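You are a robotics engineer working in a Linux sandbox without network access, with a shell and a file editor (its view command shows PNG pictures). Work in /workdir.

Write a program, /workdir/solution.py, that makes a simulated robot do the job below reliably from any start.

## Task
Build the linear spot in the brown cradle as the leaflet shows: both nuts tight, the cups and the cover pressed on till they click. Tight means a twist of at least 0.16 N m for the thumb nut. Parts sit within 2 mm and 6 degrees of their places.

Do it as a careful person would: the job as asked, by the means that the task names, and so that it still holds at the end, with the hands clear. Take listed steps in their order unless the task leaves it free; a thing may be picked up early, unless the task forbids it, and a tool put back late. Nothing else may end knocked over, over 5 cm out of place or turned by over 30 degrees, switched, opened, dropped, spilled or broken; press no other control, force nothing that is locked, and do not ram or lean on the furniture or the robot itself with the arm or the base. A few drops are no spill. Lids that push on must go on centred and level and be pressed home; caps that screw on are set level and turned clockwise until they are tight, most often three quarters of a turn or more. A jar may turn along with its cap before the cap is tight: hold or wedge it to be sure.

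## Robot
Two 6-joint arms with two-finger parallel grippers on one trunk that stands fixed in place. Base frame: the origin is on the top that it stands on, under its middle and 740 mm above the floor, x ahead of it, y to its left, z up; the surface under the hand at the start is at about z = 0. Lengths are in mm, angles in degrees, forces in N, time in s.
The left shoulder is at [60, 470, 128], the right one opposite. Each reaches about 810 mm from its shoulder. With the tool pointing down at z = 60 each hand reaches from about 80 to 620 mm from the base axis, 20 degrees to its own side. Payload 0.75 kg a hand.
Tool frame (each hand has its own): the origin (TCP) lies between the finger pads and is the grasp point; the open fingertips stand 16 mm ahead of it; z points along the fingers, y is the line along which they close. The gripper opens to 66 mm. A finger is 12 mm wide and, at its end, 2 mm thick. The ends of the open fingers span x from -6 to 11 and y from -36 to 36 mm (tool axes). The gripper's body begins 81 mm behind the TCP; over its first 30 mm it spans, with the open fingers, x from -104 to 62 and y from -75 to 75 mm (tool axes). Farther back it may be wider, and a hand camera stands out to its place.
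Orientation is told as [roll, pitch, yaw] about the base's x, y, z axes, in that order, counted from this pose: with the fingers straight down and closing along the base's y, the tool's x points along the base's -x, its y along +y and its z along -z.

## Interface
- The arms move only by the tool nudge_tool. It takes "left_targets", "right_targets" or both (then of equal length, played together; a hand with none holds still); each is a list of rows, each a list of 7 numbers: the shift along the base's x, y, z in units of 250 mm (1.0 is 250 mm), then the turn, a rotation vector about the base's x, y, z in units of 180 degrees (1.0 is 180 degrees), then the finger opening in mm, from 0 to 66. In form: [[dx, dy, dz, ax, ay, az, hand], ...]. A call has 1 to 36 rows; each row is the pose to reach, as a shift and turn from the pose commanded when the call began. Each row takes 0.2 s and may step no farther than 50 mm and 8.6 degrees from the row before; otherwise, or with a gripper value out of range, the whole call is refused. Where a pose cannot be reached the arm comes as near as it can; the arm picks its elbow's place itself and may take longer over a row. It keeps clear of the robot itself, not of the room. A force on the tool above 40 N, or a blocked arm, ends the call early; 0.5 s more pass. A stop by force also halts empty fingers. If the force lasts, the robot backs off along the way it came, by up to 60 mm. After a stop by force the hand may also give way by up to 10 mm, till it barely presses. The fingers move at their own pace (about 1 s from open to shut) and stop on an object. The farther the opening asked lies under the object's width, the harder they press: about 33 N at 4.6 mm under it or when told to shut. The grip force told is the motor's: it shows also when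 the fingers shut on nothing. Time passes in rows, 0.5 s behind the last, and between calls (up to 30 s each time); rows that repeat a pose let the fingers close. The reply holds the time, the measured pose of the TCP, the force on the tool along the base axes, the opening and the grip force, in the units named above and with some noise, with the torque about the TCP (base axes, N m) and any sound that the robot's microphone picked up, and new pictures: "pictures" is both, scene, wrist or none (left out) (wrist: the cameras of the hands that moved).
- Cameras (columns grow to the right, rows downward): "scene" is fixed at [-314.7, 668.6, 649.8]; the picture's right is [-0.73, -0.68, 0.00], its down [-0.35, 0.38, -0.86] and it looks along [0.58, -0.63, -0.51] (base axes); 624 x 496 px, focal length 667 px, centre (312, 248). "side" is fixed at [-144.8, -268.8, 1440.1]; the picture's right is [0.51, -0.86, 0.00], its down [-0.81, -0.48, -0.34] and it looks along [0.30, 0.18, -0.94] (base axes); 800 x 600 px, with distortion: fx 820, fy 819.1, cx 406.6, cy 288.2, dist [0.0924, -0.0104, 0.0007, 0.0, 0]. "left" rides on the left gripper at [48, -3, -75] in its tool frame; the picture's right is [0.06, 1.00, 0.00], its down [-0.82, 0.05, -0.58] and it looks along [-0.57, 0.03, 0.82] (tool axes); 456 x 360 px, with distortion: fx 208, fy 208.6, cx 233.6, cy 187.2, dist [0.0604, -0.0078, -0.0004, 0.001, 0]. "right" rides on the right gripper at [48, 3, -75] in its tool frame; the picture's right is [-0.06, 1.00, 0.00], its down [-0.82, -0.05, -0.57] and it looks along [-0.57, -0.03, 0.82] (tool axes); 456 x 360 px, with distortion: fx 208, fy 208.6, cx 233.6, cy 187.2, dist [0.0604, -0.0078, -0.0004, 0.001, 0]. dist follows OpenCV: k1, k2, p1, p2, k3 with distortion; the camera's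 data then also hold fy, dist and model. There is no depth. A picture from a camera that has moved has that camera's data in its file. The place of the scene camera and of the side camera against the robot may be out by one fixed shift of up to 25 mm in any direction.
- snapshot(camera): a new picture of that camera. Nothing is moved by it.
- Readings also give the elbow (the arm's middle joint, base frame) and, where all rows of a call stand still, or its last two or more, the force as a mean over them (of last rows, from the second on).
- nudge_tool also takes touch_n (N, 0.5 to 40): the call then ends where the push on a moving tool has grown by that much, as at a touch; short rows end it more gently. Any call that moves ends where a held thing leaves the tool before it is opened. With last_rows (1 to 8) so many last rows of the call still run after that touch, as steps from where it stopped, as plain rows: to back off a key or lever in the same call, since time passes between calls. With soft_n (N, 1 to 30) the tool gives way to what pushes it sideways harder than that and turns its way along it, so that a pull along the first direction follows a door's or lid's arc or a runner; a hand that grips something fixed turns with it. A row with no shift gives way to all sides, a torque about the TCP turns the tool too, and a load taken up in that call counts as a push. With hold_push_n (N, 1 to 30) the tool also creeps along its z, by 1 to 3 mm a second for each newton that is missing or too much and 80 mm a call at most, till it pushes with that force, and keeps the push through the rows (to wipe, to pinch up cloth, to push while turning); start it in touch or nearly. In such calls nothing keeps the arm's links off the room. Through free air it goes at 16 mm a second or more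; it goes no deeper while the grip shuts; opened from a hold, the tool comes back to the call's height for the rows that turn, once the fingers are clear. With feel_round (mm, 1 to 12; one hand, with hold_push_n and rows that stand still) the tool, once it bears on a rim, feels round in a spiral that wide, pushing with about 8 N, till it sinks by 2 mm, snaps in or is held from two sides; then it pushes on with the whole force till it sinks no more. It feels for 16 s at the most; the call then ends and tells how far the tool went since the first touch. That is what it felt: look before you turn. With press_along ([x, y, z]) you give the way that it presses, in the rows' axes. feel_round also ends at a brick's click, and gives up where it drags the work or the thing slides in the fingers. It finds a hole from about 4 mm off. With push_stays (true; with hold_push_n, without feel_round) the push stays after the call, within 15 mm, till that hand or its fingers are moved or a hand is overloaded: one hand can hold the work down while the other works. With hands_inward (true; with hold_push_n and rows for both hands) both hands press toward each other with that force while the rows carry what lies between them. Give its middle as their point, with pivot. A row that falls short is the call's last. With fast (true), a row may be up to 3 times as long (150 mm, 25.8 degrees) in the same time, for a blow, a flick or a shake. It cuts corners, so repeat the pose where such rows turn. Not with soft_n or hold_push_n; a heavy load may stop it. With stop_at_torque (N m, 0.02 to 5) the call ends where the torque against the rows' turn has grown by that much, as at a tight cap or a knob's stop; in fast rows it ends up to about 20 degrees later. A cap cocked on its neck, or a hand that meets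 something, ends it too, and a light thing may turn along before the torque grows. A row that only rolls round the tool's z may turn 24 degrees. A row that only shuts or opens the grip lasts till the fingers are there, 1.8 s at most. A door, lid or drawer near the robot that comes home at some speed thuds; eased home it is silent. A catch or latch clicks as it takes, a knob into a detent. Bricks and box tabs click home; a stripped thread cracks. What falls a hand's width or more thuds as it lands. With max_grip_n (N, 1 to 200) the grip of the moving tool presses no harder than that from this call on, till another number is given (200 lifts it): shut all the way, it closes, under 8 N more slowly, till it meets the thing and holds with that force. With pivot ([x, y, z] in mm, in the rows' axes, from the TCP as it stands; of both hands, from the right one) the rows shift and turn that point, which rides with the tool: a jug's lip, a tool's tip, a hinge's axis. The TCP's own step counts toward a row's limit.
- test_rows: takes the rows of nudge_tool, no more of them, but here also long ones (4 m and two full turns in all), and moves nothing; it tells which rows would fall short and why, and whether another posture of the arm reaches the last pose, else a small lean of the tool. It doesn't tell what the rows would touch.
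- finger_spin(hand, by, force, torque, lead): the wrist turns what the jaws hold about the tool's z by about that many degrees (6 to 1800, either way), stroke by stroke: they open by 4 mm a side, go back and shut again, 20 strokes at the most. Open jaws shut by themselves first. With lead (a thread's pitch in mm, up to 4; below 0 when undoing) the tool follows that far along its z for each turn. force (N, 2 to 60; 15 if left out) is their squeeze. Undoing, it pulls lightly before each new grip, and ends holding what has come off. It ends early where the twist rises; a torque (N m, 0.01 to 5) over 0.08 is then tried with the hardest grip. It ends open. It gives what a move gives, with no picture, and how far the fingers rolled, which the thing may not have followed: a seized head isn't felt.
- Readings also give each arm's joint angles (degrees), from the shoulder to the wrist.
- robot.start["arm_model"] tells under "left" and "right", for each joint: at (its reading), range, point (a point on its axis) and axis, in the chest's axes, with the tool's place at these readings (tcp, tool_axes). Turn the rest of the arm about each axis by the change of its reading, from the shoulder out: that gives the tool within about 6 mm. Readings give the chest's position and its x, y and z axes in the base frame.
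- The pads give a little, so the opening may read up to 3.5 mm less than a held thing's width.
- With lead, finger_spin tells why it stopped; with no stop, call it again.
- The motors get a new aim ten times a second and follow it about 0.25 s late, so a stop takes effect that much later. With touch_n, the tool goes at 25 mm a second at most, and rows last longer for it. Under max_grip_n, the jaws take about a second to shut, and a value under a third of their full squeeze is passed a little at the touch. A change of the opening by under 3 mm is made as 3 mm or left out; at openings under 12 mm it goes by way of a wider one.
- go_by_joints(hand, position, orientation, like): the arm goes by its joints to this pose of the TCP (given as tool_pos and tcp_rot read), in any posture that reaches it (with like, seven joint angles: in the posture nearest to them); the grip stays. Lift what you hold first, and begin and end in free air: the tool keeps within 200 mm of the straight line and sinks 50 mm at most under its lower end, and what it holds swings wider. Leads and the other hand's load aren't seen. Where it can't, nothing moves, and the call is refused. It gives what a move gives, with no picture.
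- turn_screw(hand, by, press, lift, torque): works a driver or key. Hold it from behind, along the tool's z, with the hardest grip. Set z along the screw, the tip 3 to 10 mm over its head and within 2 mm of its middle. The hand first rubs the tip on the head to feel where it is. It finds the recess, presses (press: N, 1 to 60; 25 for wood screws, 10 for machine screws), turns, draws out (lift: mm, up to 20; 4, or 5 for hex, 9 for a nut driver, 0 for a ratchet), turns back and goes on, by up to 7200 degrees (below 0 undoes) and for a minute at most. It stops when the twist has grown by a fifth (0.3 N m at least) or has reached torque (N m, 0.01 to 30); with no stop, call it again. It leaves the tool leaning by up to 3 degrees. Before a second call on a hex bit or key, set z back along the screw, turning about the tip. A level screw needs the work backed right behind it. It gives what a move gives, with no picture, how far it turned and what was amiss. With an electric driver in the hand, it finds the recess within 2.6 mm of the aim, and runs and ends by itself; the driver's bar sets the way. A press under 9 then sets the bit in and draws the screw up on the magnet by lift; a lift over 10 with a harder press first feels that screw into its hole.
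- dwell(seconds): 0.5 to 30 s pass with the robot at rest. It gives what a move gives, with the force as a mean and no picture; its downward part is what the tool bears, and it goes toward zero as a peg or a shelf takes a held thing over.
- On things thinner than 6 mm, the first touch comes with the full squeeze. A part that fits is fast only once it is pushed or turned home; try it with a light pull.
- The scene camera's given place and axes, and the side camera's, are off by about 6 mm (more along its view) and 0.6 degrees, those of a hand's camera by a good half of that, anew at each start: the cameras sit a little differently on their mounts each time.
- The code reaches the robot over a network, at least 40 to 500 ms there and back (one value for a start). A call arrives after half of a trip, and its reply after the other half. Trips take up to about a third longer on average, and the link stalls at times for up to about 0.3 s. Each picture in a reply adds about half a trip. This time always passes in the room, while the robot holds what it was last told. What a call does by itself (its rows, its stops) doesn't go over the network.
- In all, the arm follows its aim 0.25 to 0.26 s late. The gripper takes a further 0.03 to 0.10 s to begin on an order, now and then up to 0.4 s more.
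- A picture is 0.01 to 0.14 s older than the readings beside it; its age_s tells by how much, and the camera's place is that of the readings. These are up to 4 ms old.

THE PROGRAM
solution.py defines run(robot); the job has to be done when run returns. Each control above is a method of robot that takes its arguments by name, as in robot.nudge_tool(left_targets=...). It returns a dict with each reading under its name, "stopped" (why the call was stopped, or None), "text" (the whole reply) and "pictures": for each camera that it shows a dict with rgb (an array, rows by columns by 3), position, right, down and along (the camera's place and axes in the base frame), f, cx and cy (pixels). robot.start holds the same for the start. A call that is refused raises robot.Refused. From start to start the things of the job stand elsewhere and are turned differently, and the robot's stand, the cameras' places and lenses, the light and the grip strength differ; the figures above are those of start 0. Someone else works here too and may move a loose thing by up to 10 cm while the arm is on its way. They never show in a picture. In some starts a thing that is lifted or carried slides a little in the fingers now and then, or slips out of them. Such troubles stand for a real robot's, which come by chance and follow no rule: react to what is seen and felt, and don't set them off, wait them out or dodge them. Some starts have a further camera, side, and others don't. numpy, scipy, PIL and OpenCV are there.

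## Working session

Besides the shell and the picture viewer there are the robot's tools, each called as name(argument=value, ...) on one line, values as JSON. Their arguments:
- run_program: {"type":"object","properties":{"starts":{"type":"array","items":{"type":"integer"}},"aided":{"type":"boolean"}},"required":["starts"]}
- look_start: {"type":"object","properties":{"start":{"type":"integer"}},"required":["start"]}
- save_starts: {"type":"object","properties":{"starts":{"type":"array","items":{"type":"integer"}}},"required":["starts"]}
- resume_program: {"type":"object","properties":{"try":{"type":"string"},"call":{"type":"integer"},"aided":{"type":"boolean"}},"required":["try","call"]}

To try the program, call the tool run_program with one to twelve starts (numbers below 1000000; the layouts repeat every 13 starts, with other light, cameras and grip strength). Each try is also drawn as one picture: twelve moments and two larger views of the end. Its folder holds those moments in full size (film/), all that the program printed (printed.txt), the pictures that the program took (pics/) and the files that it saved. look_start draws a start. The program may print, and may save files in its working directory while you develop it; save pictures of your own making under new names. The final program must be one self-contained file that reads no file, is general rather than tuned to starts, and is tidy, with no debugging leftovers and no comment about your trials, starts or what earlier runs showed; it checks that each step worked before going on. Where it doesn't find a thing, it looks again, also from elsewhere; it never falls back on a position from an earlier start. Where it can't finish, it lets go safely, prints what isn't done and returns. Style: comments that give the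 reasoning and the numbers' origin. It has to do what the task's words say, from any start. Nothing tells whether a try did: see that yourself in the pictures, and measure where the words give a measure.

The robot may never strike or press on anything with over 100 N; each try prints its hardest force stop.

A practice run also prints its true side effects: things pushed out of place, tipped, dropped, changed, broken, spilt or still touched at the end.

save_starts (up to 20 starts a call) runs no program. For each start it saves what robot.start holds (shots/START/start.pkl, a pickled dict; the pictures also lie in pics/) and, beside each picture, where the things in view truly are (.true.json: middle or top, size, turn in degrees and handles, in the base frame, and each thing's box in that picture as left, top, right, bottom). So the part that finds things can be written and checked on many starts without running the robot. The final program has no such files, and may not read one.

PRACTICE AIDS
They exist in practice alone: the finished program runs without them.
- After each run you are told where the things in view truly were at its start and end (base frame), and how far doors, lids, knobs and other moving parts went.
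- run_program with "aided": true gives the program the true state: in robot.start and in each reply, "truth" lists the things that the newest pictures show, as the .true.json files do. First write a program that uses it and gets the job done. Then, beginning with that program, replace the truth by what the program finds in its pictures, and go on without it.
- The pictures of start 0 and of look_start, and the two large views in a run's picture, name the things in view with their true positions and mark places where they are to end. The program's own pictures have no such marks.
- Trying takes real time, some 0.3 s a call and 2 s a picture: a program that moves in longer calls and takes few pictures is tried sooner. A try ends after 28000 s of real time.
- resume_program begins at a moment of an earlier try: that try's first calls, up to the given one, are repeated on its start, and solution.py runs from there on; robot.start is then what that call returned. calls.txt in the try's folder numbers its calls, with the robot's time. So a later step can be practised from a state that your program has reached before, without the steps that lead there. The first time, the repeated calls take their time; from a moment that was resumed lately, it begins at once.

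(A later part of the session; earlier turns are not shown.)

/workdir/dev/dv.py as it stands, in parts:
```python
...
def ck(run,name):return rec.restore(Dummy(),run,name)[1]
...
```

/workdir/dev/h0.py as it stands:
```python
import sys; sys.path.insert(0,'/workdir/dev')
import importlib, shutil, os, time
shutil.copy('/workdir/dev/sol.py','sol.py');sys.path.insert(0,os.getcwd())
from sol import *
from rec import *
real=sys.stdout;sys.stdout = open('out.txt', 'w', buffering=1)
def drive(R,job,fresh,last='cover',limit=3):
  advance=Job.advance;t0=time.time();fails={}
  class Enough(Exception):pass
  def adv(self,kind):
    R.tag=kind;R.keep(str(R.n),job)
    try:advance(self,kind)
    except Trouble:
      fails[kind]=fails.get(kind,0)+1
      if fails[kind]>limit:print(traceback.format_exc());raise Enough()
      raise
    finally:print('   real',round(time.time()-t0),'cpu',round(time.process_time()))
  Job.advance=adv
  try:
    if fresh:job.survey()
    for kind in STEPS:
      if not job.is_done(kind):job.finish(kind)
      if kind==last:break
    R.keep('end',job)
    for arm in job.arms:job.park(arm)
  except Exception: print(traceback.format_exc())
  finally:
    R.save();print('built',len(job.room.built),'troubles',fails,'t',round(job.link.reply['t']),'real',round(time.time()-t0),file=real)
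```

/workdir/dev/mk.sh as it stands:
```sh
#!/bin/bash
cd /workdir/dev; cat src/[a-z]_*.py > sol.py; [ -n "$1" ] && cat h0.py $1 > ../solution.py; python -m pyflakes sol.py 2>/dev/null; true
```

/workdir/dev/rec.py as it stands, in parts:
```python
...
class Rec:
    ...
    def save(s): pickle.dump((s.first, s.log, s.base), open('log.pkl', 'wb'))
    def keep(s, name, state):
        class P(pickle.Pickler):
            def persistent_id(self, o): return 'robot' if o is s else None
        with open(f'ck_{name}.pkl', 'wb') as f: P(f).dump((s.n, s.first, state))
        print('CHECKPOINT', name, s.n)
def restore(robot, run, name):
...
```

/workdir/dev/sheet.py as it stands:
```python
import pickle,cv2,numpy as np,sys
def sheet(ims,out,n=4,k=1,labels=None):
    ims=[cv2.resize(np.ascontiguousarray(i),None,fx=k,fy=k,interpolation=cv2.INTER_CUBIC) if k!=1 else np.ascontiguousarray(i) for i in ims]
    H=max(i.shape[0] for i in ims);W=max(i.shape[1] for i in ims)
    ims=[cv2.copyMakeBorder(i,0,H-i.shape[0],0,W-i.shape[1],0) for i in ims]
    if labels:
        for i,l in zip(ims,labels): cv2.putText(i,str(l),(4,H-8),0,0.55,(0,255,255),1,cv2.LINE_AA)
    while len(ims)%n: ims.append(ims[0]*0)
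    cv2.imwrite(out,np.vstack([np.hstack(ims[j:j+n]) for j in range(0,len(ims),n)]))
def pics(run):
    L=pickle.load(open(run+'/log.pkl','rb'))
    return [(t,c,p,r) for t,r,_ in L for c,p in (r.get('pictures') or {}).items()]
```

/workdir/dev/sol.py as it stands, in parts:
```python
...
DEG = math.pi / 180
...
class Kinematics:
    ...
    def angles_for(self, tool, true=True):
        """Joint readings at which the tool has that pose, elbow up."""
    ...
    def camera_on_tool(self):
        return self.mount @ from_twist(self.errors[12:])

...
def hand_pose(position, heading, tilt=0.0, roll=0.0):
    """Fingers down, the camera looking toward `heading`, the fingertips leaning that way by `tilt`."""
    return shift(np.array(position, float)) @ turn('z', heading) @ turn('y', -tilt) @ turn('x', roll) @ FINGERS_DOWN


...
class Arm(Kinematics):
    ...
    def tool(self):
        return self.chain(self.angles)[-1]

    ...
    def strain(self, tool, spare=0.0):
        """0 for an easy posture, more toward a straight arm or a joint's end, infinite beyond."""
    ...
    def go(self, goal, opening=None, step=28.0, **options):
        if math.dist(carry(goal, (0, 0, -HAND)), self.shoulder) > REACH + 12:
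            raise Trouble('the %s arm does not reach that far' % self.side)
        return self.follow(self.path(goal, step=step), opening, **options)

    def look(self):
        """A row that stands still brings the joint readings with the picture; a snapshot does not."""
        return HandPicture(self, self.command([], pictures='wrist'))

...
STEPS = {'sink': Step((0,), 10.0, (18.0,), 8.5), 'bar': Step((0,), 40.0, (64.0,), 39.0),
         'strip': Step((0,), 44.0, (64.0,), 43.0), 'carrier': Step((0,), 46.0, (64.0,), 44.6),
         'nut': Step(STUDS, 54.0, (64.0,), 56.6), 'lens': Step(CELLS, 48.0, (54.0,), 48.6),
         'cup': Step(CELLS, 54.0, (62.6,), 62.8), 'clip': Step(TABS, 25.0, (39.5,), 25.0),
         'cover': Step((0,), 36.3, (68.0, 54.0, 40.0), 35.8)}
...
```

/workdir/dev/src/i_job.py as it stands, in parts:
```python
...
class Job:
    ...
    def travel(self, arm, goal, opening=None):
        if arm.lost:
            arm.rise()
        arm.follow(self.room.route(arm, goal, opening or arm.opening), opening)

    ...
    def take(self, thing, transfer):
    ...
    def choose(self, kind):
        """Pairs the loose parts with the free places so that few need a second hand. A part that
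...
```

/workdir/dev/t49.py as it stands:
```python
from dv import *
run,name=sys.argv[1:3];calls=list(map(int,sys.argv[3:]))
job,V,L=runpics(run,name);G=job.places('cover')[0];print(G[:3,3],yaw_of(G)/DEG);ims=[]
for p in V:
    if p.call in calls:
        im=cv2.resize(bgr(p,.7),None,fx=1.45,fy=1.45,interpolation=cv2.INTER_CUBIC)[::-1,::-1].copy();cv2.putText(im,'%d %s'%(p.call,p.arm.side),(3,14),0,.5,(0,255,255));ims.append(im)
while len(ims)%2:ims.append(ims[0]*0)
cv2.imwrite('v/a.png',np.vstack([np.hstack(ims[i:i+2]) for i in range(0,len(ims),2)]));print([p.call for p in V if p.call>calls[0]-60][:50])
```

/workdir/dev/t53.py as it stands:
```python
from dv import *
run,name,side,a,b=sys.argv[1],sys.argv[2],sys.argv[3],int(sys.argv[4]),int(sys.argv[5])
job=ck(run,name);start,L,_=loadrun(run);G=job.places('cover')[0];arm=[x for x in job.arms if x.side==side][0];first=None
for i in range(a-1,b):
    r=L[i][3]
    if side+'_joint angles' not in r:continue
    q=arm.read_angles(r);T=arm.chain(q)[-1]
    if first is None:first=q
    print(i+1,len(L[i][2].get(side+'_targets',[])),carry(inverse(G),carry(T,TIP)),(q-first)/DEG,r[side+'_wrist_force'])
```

```bash
cd /workdir/dev; python t53.py 058_start77 seen right 1208 1220; echo; python t53.py 058_start77 seen right 1237 1282; sed -n '/TRIAL 1234/,/TRIAL 1299/p' ../runs/058_start77/out.txt | grep -v "aligned"
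```

```text
1208 0 [-0.14 -0.65 29.34] [0. 0. 0. 0. 0. 0.] [0.1, 0.4, -2.2]
1209 1 [-0.14 -0.65 29.43] [-0.   -0.01 -0.    0.    0.    0.  ] [1.5, 0.4, -2.0]
1210 13 [ 0.12 -0.66 30.03] [ 0.02 -0.04 -0.04 -0.01 -0.   -0.07] [-1.3, -2.9, -1.3]
1211 13 [-0.09 -1.28 27.38] [-0.04  0.21 -0.01  0.01 -0.16 -0.14] [-3.6, -5.2, -0.6]
1212 13 [-0.37 -0.38 26.68] [-0.07  0.27  0.01  0.26  0.04 -0.14] [-4.4, -7.2, 3.9]
1213 13 [-0.25 -0.89 26.5 ] [-0.18  0.42 -0.21  0.49  0.21 -0.2 ] [-7.2, -11.3, 6.4]
1214 13 [-0.32 -1.36 25.69] [-0.23  0.54 -0.26  0.54  0.19 -0.3 ] [-5.4, -9.5, 7.8]
1215 13 [-0.4  -1.56 25.6 ] [-0.32  0.61 -0.35  0.77  0.31 -0.3 ] [-3.5, -9.2, 9.0]
1216 13 [-0.37 -1.54 25.62] [-0.33  0.61 -0.35  0.83  0.31 -0.32] [-3.1, -9.0, 10.6]
1217 3 [-0.28 -1.44 25.43] [-0.32  0.63 -0.35  0.83  0.3  -0.32] [-0.3, -1.5, 1.3]
1218 0 [-0.31 -1.46 25.41] [-0.31  0.63 -0.35  0.78  0.29 -0.3 ] [-0.5, -1.1, 1.1]
1219 1 [-0.22 -1.34 25.5 ] [-0.28  0.63 -0.37  0.72  0.31 -0.32] [0.0, -1.7, 1.1]
1220 5 [-0.13 -1.19 31.62] [-0.28  0.56 -1.53  0.42  1.77  0.37] [-1.8, -2.4, -1.7]

1237 5 [-0.25 -0.4  30.26] [0. 0. 0. 0. 0. 0.] [-1.0, -0.6, -1.3]
1238 4 [ 0.11 -1.98 31.94] [ 0.41  0.17 -0.92 -1.86  0.5   1.01] [-4.5, -7.6, -2.4]
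1239 0 [ 0.09 -1.94 31.96] [ 0.4   0.18 -0.96 -1.86  0.56  1.01] [-4.0, -7.2, -2.1]
1240 1 [ 0.13 -2.04 31.97] [ 0.4   0.21 -1.01 -1.88  0.59  1.06] [-4.0, -7.3, -1.7]
1241 13 [ 0.02 -2.07 32.  ] [ 0.34  0.18 -0.94 -1.68  0.56  0.98] [1.4, -2.1, 0.4]
1242 13 [ 0.28 -2.12 31.46] [ 0.3   0.2  -0.82 -1.47  0.36  0.89] [-0.5, -4.1, -1.4]
1243 13 [ 0.28 -2.22 31.62] [ 0.21  0.19 -0.76 -1.15  0.32  0.71] [-3.1, -6.9, -2.0]
1244 13 [ 0.12 -2.33 31.65] [ 0.11  0.19 -0.74 -0.88  0.35  0.59] [0.0, -3.8, 2.5]
1245 13 [ 0.14 -2.42 30.63] [ 0.04  0.15 -0.4  -0.58 -0.04  0.39] [1.9, -2.3, 2.1]
1246 13 [ 0.15 -2.15 31.01] [-0.07  0.17 -0.44 -0.16  0.11  0.29] [0.0, -5.5, -1.1]
1247 13 [ 0.18 -2.35 31.81] [-0.11  0.17 -0.59 -0.08  0.27  0.31] [-1.2, -5.2, -0.5]
1248 13 [ 0.2  -2.67 31.76] [-0.21  0.17 -0.51  0.21  0.16 -0.02] [-1.9, -6.8, -1.0]
1249 0 [ 0.2  -2.67 31.76] [-0.21  0.17 -0.51  0.21  0.16 -0.02] [-1.3, -6.9, -0.8]
1250 1 [ 0.2  -2.67 31.76] [-0.21  0.17 -0.51  0.21  0.16 -0.02] [-2.6, -6.6, -0.9]
1251 13 [ 0.36 -2.64 31.43] [-0.24  0.17 -0.4   0.41  0.02 -0.2 ] [-2.2, -7.3, -1.4]
1252 13 [ 0.37 -2.73 31.51] [-0.3   0.19 -0.43  0.58  0.06 -0.31] [-4.4, -9.6, -2.0]
1253 13 [ 0.33 -2.76 31.64] [-0.35  0.18 -0.4   0.76  0.06 -0.39] [-2.5, -8.4, -0.3]
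1254 13 [ 0.4  -2.75 31.75] [-0.4   0.19 -0.41  0.92  0.08 -0.5 ] [-2.9, -8.4, -1.2]
1255 13 [ 0.5  -2.71 32.21] [-0.43  0.22 -0.53  1.05  0.23 -0.59] [-4.7, -12.7, -3.0]
1256 13 [ 0.38 -2.87 32.54] [-0.51  0.22 -0.57  1.25  0.31 -0.62] [-3.7, -9.4, -2.5]
1257 13 [ 0.37 -2.9  32.36] [-0.56  0.23 -0.51  1.42  0.26 -0.75] [-0.5, -7.5, -1.4]
1258 13 [ 0.42 -2.89 32.47] [-0.59  0.24 -0.52  1.53  0.28 -0.84] [-4.0, -10.2, -2.2]
1259 13 [ 0.93 -2.93 30.59] [-0.61  0.42 -0.45  1.75  0.04 -0.99] [-3.2, -11.4, 2.5]
1260 13 [ 0.86 -3.01 30.6 ] [-0.68  0.52 -0.62  1.92  0.26 -1.01] [-3.6, -12.4, 5.8]
1261 13 [ 0.75 -3.14 30.43] [-0.77  0.65 -0.83  2.12  0.52 -1.  ] [-1.8, -10.9, 7.4]
1262 13 [ 0.62 -3.18 30.23] [-0.86  0.75 -0.96  2.34  0.72 -1.09] [-1.3, -10.8, 8.6]
1263 13 [ 0.45 -3.39 29.65] [-0.94  0.84 -0.99  2.52  0.77 -1.14] [-2.2, -11.9, 6.7]
1264 13 [ 0.41 -3.35 29.45] [-0.96  0.84 -0.94  2.61  0.74 -1.13] [-3.7, -13.5, 8.0]
1265 3 [ 0.51 -3.15 29.26] [-0.94  0.86 -0.94  2.62  0.73 -1.13] [1.2, -6.6, 1.9]
1266 0 [ 0.51 -3.15 29.26] [-0.94  0.86 -0.94  2.62  0.73 -1.13] [2.0, -5.9, 1.4]
1267 1 [ 0.51 -3.15 29.26] [-0.94  0.86 -0.94  2.62  0.73 -1.13] [1.8, -5.6, 0.9]
1268 5 [ 1.38 -2.83 37.34] [-0.88  0.52 -1.84  2.43  1.76 -0.53] [1.6, 0.3, -0.5]
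1269 5 [ 1.29 -1.94 35.31] [-0.26 -2.08  3.86  2.12 -4.67 -2.71] [-1.4, -0.9, 1.3]
1270 0 [ 1.31 -1.89 35.31] [-0.25 -2.08  3.85  2.1  -4.66 -2.75] [-1.4, -0.4, 1.1]
1271 1 [ 1.39 -1.88 35.31] [-0.24 -2.07  3.84  2.1  -4.67 -2.74] [-0.5, -1.4, 0.3]
1272 0 [ 1.39 -1.88 35.22] [-0.24 -2.06  3.84  2.1  -4.67 -2.75] [-0.7, -1.1, 0.0]
1273 1 [ 1.48 -1.88 35.22] [-0.23 -2.06  3.83  2.1  -4.68 -2.74] [-1.4, -1.5, 1.1]
1274 13 [ 2.23 -1.29 30.85] [-0.22 -1.47  3.55  2.33 -4.55 -2.62] [-3.6, -3.8, 1.4]
1275 13 [ 2.01 -1.69 30.53] [-0.28 -1.35  3.37  2.32 -4.36 -2.49] [-2.0, -3.6, 10.1]
1276 13 [ 2.13 -1.69 30.6 ] [-0.24 -1.27  3.15  2.13 -4.16 -2.34] [-5.8, -8.2, 5.8]
1277 13 [ 2.14 -1.73 30.6 ] [-0.23 -1.27  3.16  2.1  -4.18 -2.33] [-3.1, -4.8, 8.1]
1278 3 [ 2.13 -1.59 30.46] [-0.15 -1.42  3.46  1.94 -4.53 -2.32] [3.2, 3.6, 4.6]
1279 0 [ 2.13 -1.59 30.46] [-0.15 -1.42  3.46  1.94 -4.53 -2.32] [2.1, 3.2, 2.7]
1280 1 [ 2.17 -1.61 30.49] [-0.14 -1.46  3.55  1.93 -4.66 -2.37] [3.2, 2.7, 2.2]
1281 5 [ 2.35 -1.14 37.03] [-0.1  -1.71  2.67  1.64 -3.44 -1.54] [-1.7, -0.7, -1.2]
1282 5 [ 2.03 -0.82 34.62] [-0.77 -3.5   7.75  6.15 -8.84 -6.45] [0.5, 0.9, -0.9]
TRIAL 1234 0 1.2 [-0.44 -0.03  2.99  0.71 -0.06  0.  ]
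  measured [ 0.44 -0.07  0.18 -0.1  -1.22  0.02] 0.97 off [ 0.06 -0.24  3.19  0.5  -1.31  0.  ]
TRIAL    seen [ 0.04 -0.13  3.18  0.59 -1.33 -0.01]
  measured [-0.1   0.17  0.01  0.27  0.05  0.03] 0.98 off [-0.95 -1.93  7.39 -0.02 -0.17  0.03]
  settled 1248 [-1.37  1.18  0.15]
  measured [-0.65  0.03 -0.17  0.04  1.67  0.11] 0.96 off [-1.08 -2.11  7.01  1.13  0.3  -0.02]
  settled 1258 [-1.24  1.38 -0.11]
  lowered to 35.8 1265 [-0.48 -1.81  4.52  3.03 -0.62 -0.04] [1.2, -6.6, 1.9]
TRIAL 1265 1.2 0 [ 0.72 -1.81  8.22  3.03 -0.62 -0.04]
  measured [-0.89 -0.12 -0.03 -0.21  1.72 -0.1 ] 0.94 off [-0.13 -2.02  8.2   2.76  1.1  -0.08]
TRIAL    seen [-0.18 -1.92  8.17  2.82  1.1  -0.09]
  measured [-0.43  0.08  0.    0.15  0.66  0.  ] 0.95 off [ 1.01 -0.78 10.51 -0.61 -0.09  0.06]
  settled 1271 [ 0.27  0.03 -0.09]
  measured [-0.01 -0.01  0.03 -0.04  0.06 -0.  ] 0.97 off [ 1.09 -0.79 10.44 -0.67 -0.03  0.07]
  settled 1273 [ 0.27 -0.06 -0.09]
  lowered to 35.8 1278 [ 1.54 -0.24  5.65 -0.24  0.38 -0.1 ] [3.2, 3.6, 4.6]
TRIAL 1278 0 -1.2 [ 1.54 -1.44  9.35 -0.24  0.38 -0.1 ]
  measured [-0.81  0.1  -0.12  0.2   2.15 -0.22] 0.92 off [ 0.84 -1.49  9.3  -0.18  2.48 -0.3 ]
TRIAL    seen [ 0.79 -1.41  9.26 -0.12  2.49 -0.32]
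  measured [-0.74  0.05 -0.02 -0.02  1.5  -0.09] 0.94 off [ 2.37 -0.71  9.64 -0.54  0.46 -0.33]
  settled 1287 [-0.09 -0.04  0.11]
  measured [ 0.19 -0.07 -0.08  0.01 -0.13  0.07] 0.91 off [ 1.13 -1.12  8.92 -0.76  0.87 -0.07]
  settled 1289 [-0.17 -0.24  0.04]
  lowered to 35.8 1299 [ 1.01  0.26 -1.38  0.28  1.83 -0.25] [4.2, 6.5, 3.7]
TRIAL 1299 -1.2 0 [-0.19  0.26  2.32  0.28  1.83 -0.25]
```

```bash
cd /workdir/dev; python t49.py 058_start77 seen 1218 1219 1249 1250 1279 1280
```

```text
[385.95  46.49  36.3 ] 90.58896058773895
[1159, 1161, 1164, 1172, 1174, 1176, 1179, 1180, 1182, 1183, 1191, 1192, 1194, 1195, 1204, 1205, 1208, 1209, 1218, 1219, 1222, 1223, 1225, 1226, 1235, 1236, 1239, 1240, 1249, 1250, 1266, 1267, 1270, 1271, 1272, 1273, 1279, 1280, 1283, 1284, 1288, 1289, 1300, 1301, 1304, 1305, 1308, 1309, 1320, 1321]
```

View /workdir/dev/v/a.png

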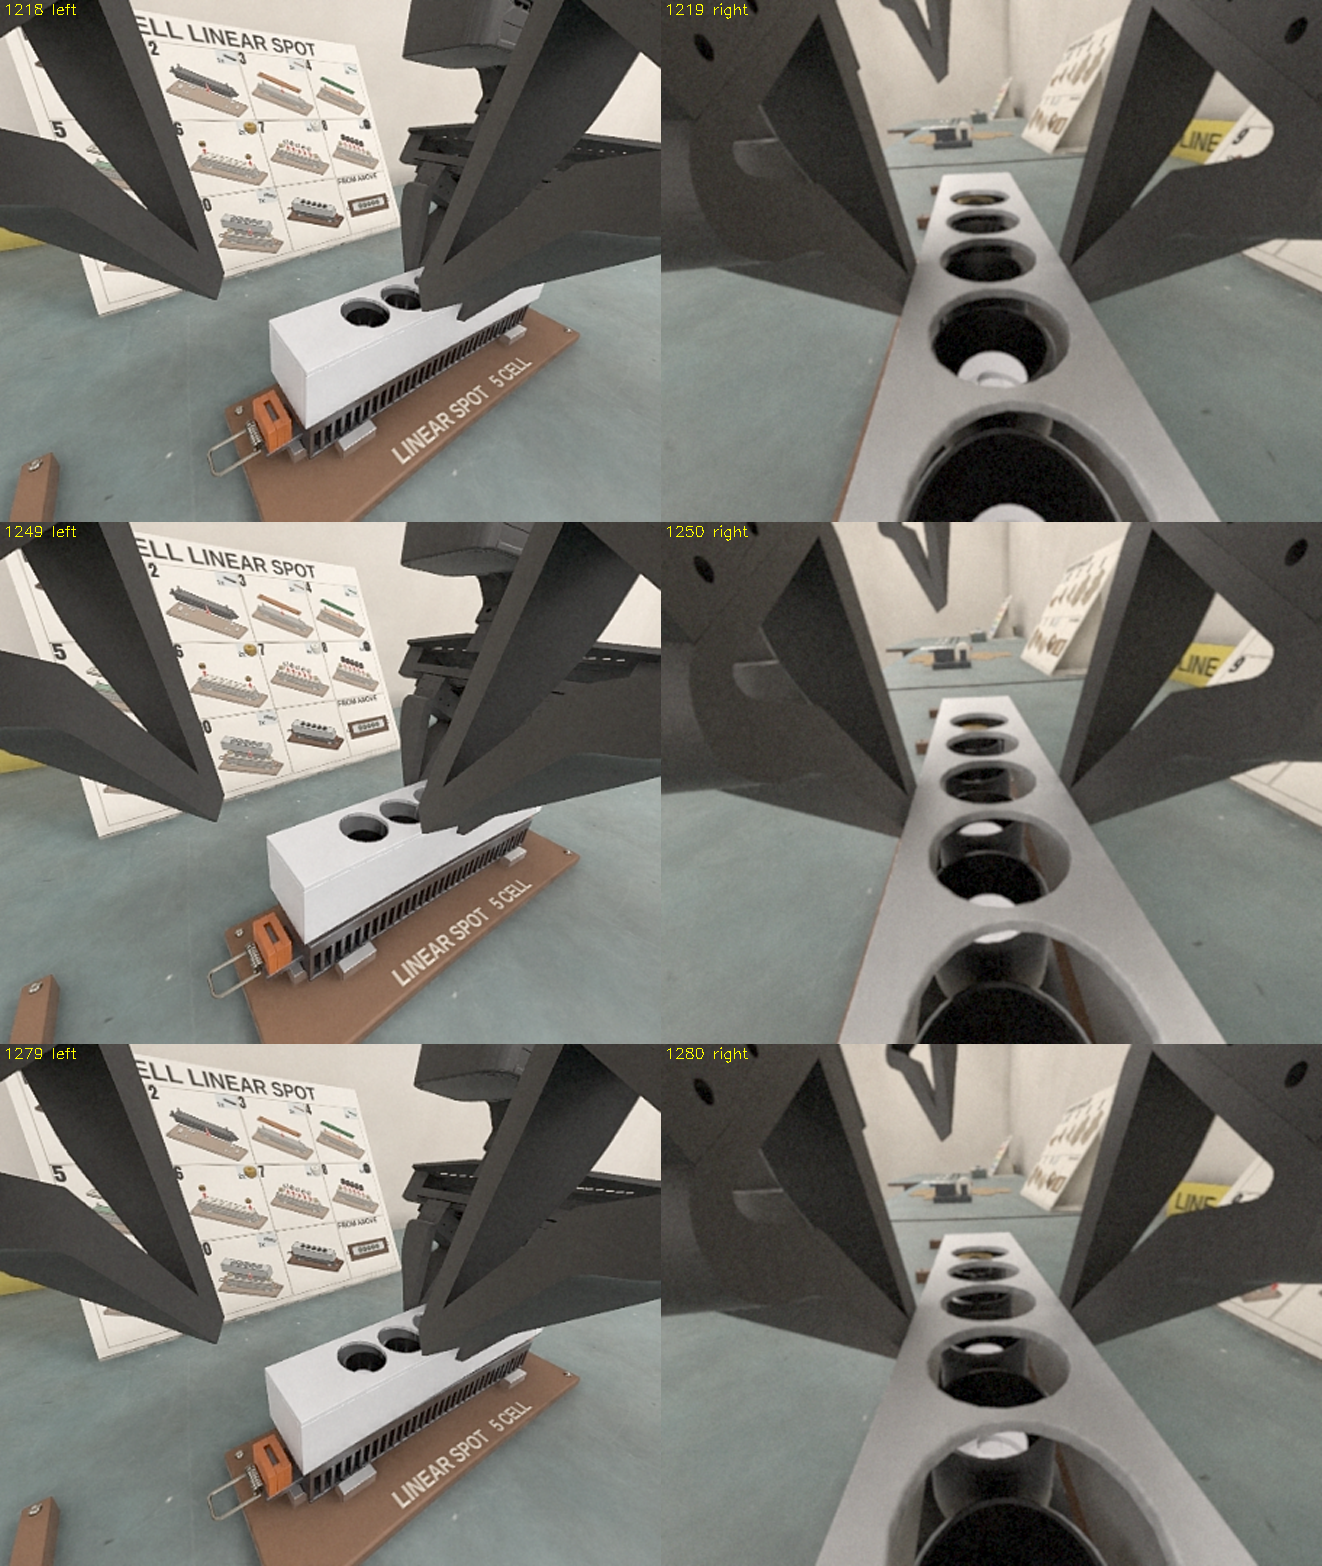

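```bash
cd /workdir/dev; cat > y2.py <<'E'
def run(robot):
  R,job=restore(robot,'055_start77','1156');job.link.reply=robot.start
  for t in job.room.built:t.pose[2,3]=STEPS[t.kind].seat
  try:
    thing,transfer,direct=job.choose('cover');arm=transfer.arm;L=arm.other
    job.take(thing,transfer)
    job.travel(arm,hand_pose((330,-130,260),45*DEG,20*DEG))
    for roll in(35,70):
      T=hand_pose((330,-130,260),0*DEG,25*DEG,roll*DEG);print(arm.strain(T));arm.go(T)
    C=arm.tool@arm.hold;print(C)
    for p,h,t in(((330,10,190),-90,50),((270,10,190),-70,50),((400,10,200),-110,50),((330,-10,150),-90,60)):
      T=hand_pose(p,h*DEG,t*DEG);print(L.strain(T))
      if L.strain(T)<math.inf:L.go(T,66);L.look();print('VIEW',R.n)
    R.keep('seen',job)
  except Exception: print(traceback.format_exc())
  finally:R.save()
E
python - <<'E'
from dv import *
job=ck('058_start77','seen');L,R=job.arms
for roll in(35,70):
    T=hand_pose((330,-130,260),0*DEG,25*DEG,roll*DEG);print(R.strain(T),R.angles_for(T)/DEG,(T@R.hold)[:3])
for p,h,t in(((330,10,190),-90,50),((270,10,190),-70,50),((400,10,200),-110,50),((330,-10,150),-90,60)):
    T=hand_pose(p,h*DEG,t*DEG);print(L.strain(T),L.angles_for(T)/DEG,(T@L.camera_on_tool())[:3,2:].T)
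E
```

```text
0.0 [ 49.43 -10.25 105.9    5.54  46.13  38.86] [[   0.95   -0.24    0.21  328.62]
 [   0.32    0.82   -0.48 -110.19]
 [  -0.06    0.52    0.85  228.34]]
0.2171635363767807 [ 33.23  -9.72 122.23  82.29  47.64 -37.82] [[  0.84  -0.4    0.38 321.67]
 [  0.52   0.34  -0.78 -97.65]
 [  0.18   0.85   0.49 243.25]]
0.0 [-49.28  12.33  95.22 -49.23  41.52  69.68] [[  0.04  -1.    -0.09]
 [326.24  98.79 199.39]]
0.42439549907557206 [-64.11   2.59 108.44 -14.41  19.49  17.35] [[  0.37  -0.92  -0.09]
 [236.1   92.15 199.39]]
0.009236671796944448 [-39.44  30.82  64.28 -50.07  71.78  81.53] [[ -0.31  -0.95  -0.09]
 [426.83  94.72 209.39]]
0.30736658336721573 [-49.25  17.39 101.92 -78.61  34.98  99.22] [[  0.04  -1.     0.09]
 [326.24  79.07 143.83]]
```

```bash
cd /workdir/dev; ls; wc -l src/*; cat y2.py; cat y1.py; cat mk.sh; cat build.py
```

```text
__pycache__
ba.pkl
ba.py
build.py
cal0.pkl
cal1.pkl
cal1.py
cal12.pkl
cal2.pkl
cal2.py
cam.py
cr.pkl
dv.py
e1.py
e2.py
e3.py
e4.py
e5.py
e6.py
e7.py
ed.py
fitcradle.py
fitfinger.py
h0.py
head.txt
inv0.pkl
inv1.pkl
inv10.pkl
inv11.pkl
inv2.pkl
inv3.pkl
inv4.pkl
inv5.pkl
inv6.pkl
inv7.pkl
inv8.pkl
inv9.pkl
last.py
lens29.pkl
lens30.pkl
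lens31.pkl
lens32.pkl
lens33.pkl
lens34.pkl
lens35.pkl
lens36.pkl
lens37.pkl
lens38.pkl
lenstake.pkl
lib0.py
lv.py
mk.sh
o0.txt
o5.txt
old
plot.py
rec.py
round.pkl
seat.pkl
seg.sh
sheet.py
sinksets.pkl
sol.py
src
stall.pkl
t.py
t10.py
t11.py
t12.py
t13.py
t14.py
t15.py
t16.py
t17.py
t18.py
t19.py
t2.py
t20.py
t21.py
t22.py
t23.py
t24.py
t25.py
t26.py
t27.py
t28.py
t29.py
t3.py
t30.py
t31.py
t32.py
t33.py
t34.py
t35.py
t36.py
t37.py
t38.py
t39.py
t4.py
t40.py
t41.py
t42.py
t43.py
t44.py
t45.py
t46.py
t47.py
t48.py
t49.py
t5.py
t50.py
t51.py
t52.py
t53.py
t54.py
t6.py
t7.py
t8.py
t9.py
t_top.py
tcal.py
true.pkl
tv.py
v
x1.py
x2.py
x3.py
x4.py
x5.py
x6.py
x7.py
x8.py
x9.py
xl.py
y1.py
y2.py
y3.py
y4.py
y5.py
    94 src/a_geom.py
   314 src/b_vision.py
   153 src/c_arm.py
   165 src/d_parts.py
    72 src/e_calib.py
   308 src/f_motion.py
   139 src/g_find.py
   234 src/h_plan.py
   696 src/i_job.py
  2175 total
def run(robot):
  R,job=restore(robot,'055_start77','1156');job.link.reply=robot.start
  for t in job.room.built:t.pose[2,3]=STEPS[t.kind].seat
  try:
    thing,transfer,direct=job.choose('cover');arm=transfer.arm;L=arm.other
    job.take(thing,transfer)
    job.travel(arm,hand_pose((330,-130,260),45*DEG,20*DEG))
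    for roll in(35,70):
      T=hand_pose((330,-130,260),0*DEG,25*DEG,roll*DEG);print(arm.strain(T));arm.go(T)
    C=arm.tool@arm.hold;print(C)
    for p,h,t in(((330,10,190),-90,50),((270,10,190),-70,50),((400,10,200),-110,50),((330,-10,150),-90,60)):
      T=hand_pose(p,h*DEG,t*DEG);print(L.strain(T))
      if L.strain(T)<math.inf:L.go(T,66);L.look();print('VIEW',R.n)
    R.keep('seen',job)
  except Exception: print(traceback.format_exc())
  finally:R.save()
def run(robot):
  R=Rec(robot);job=Job(R);drive(R,job,True)
#!/bin/bash
cd /workdir/dev; cat src/[a-z]_*.py > sol.py; [ -n "$1" ] && cat h0.py $1 > ../solution.py; python -m pyflakes sol.py 2>/dev/null; true
import glob,re,subprocess,sys
s=open('/workdir/dev/head.txt').read()+''.join(open(f).read() for f in sorted(glob.glob('/workdir/dev/src/[a-z]_*.py')))
s=s.replace('def note(*words):\n    print(*words)\n\n\n','')
s=re.sub(r'def gap_of\(a, b\):\n(    .*\n)+\n\n','',s)
s=re.sub(r'^ *note\(.*\n','',s,flags=re.M)
assert 'note(' not in s and 'gap_of' not in s
out=sys.argv[1] if len(sys.argv)>1 else '/workdir/solution.py'
open(out,'w').write(s);compile(s,out,'exec')
print(len(s.splitlines()),'lines; longest',max(map(len,s.splitlines())));subprocess.run(['python','-m','pyflakes',out])
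```

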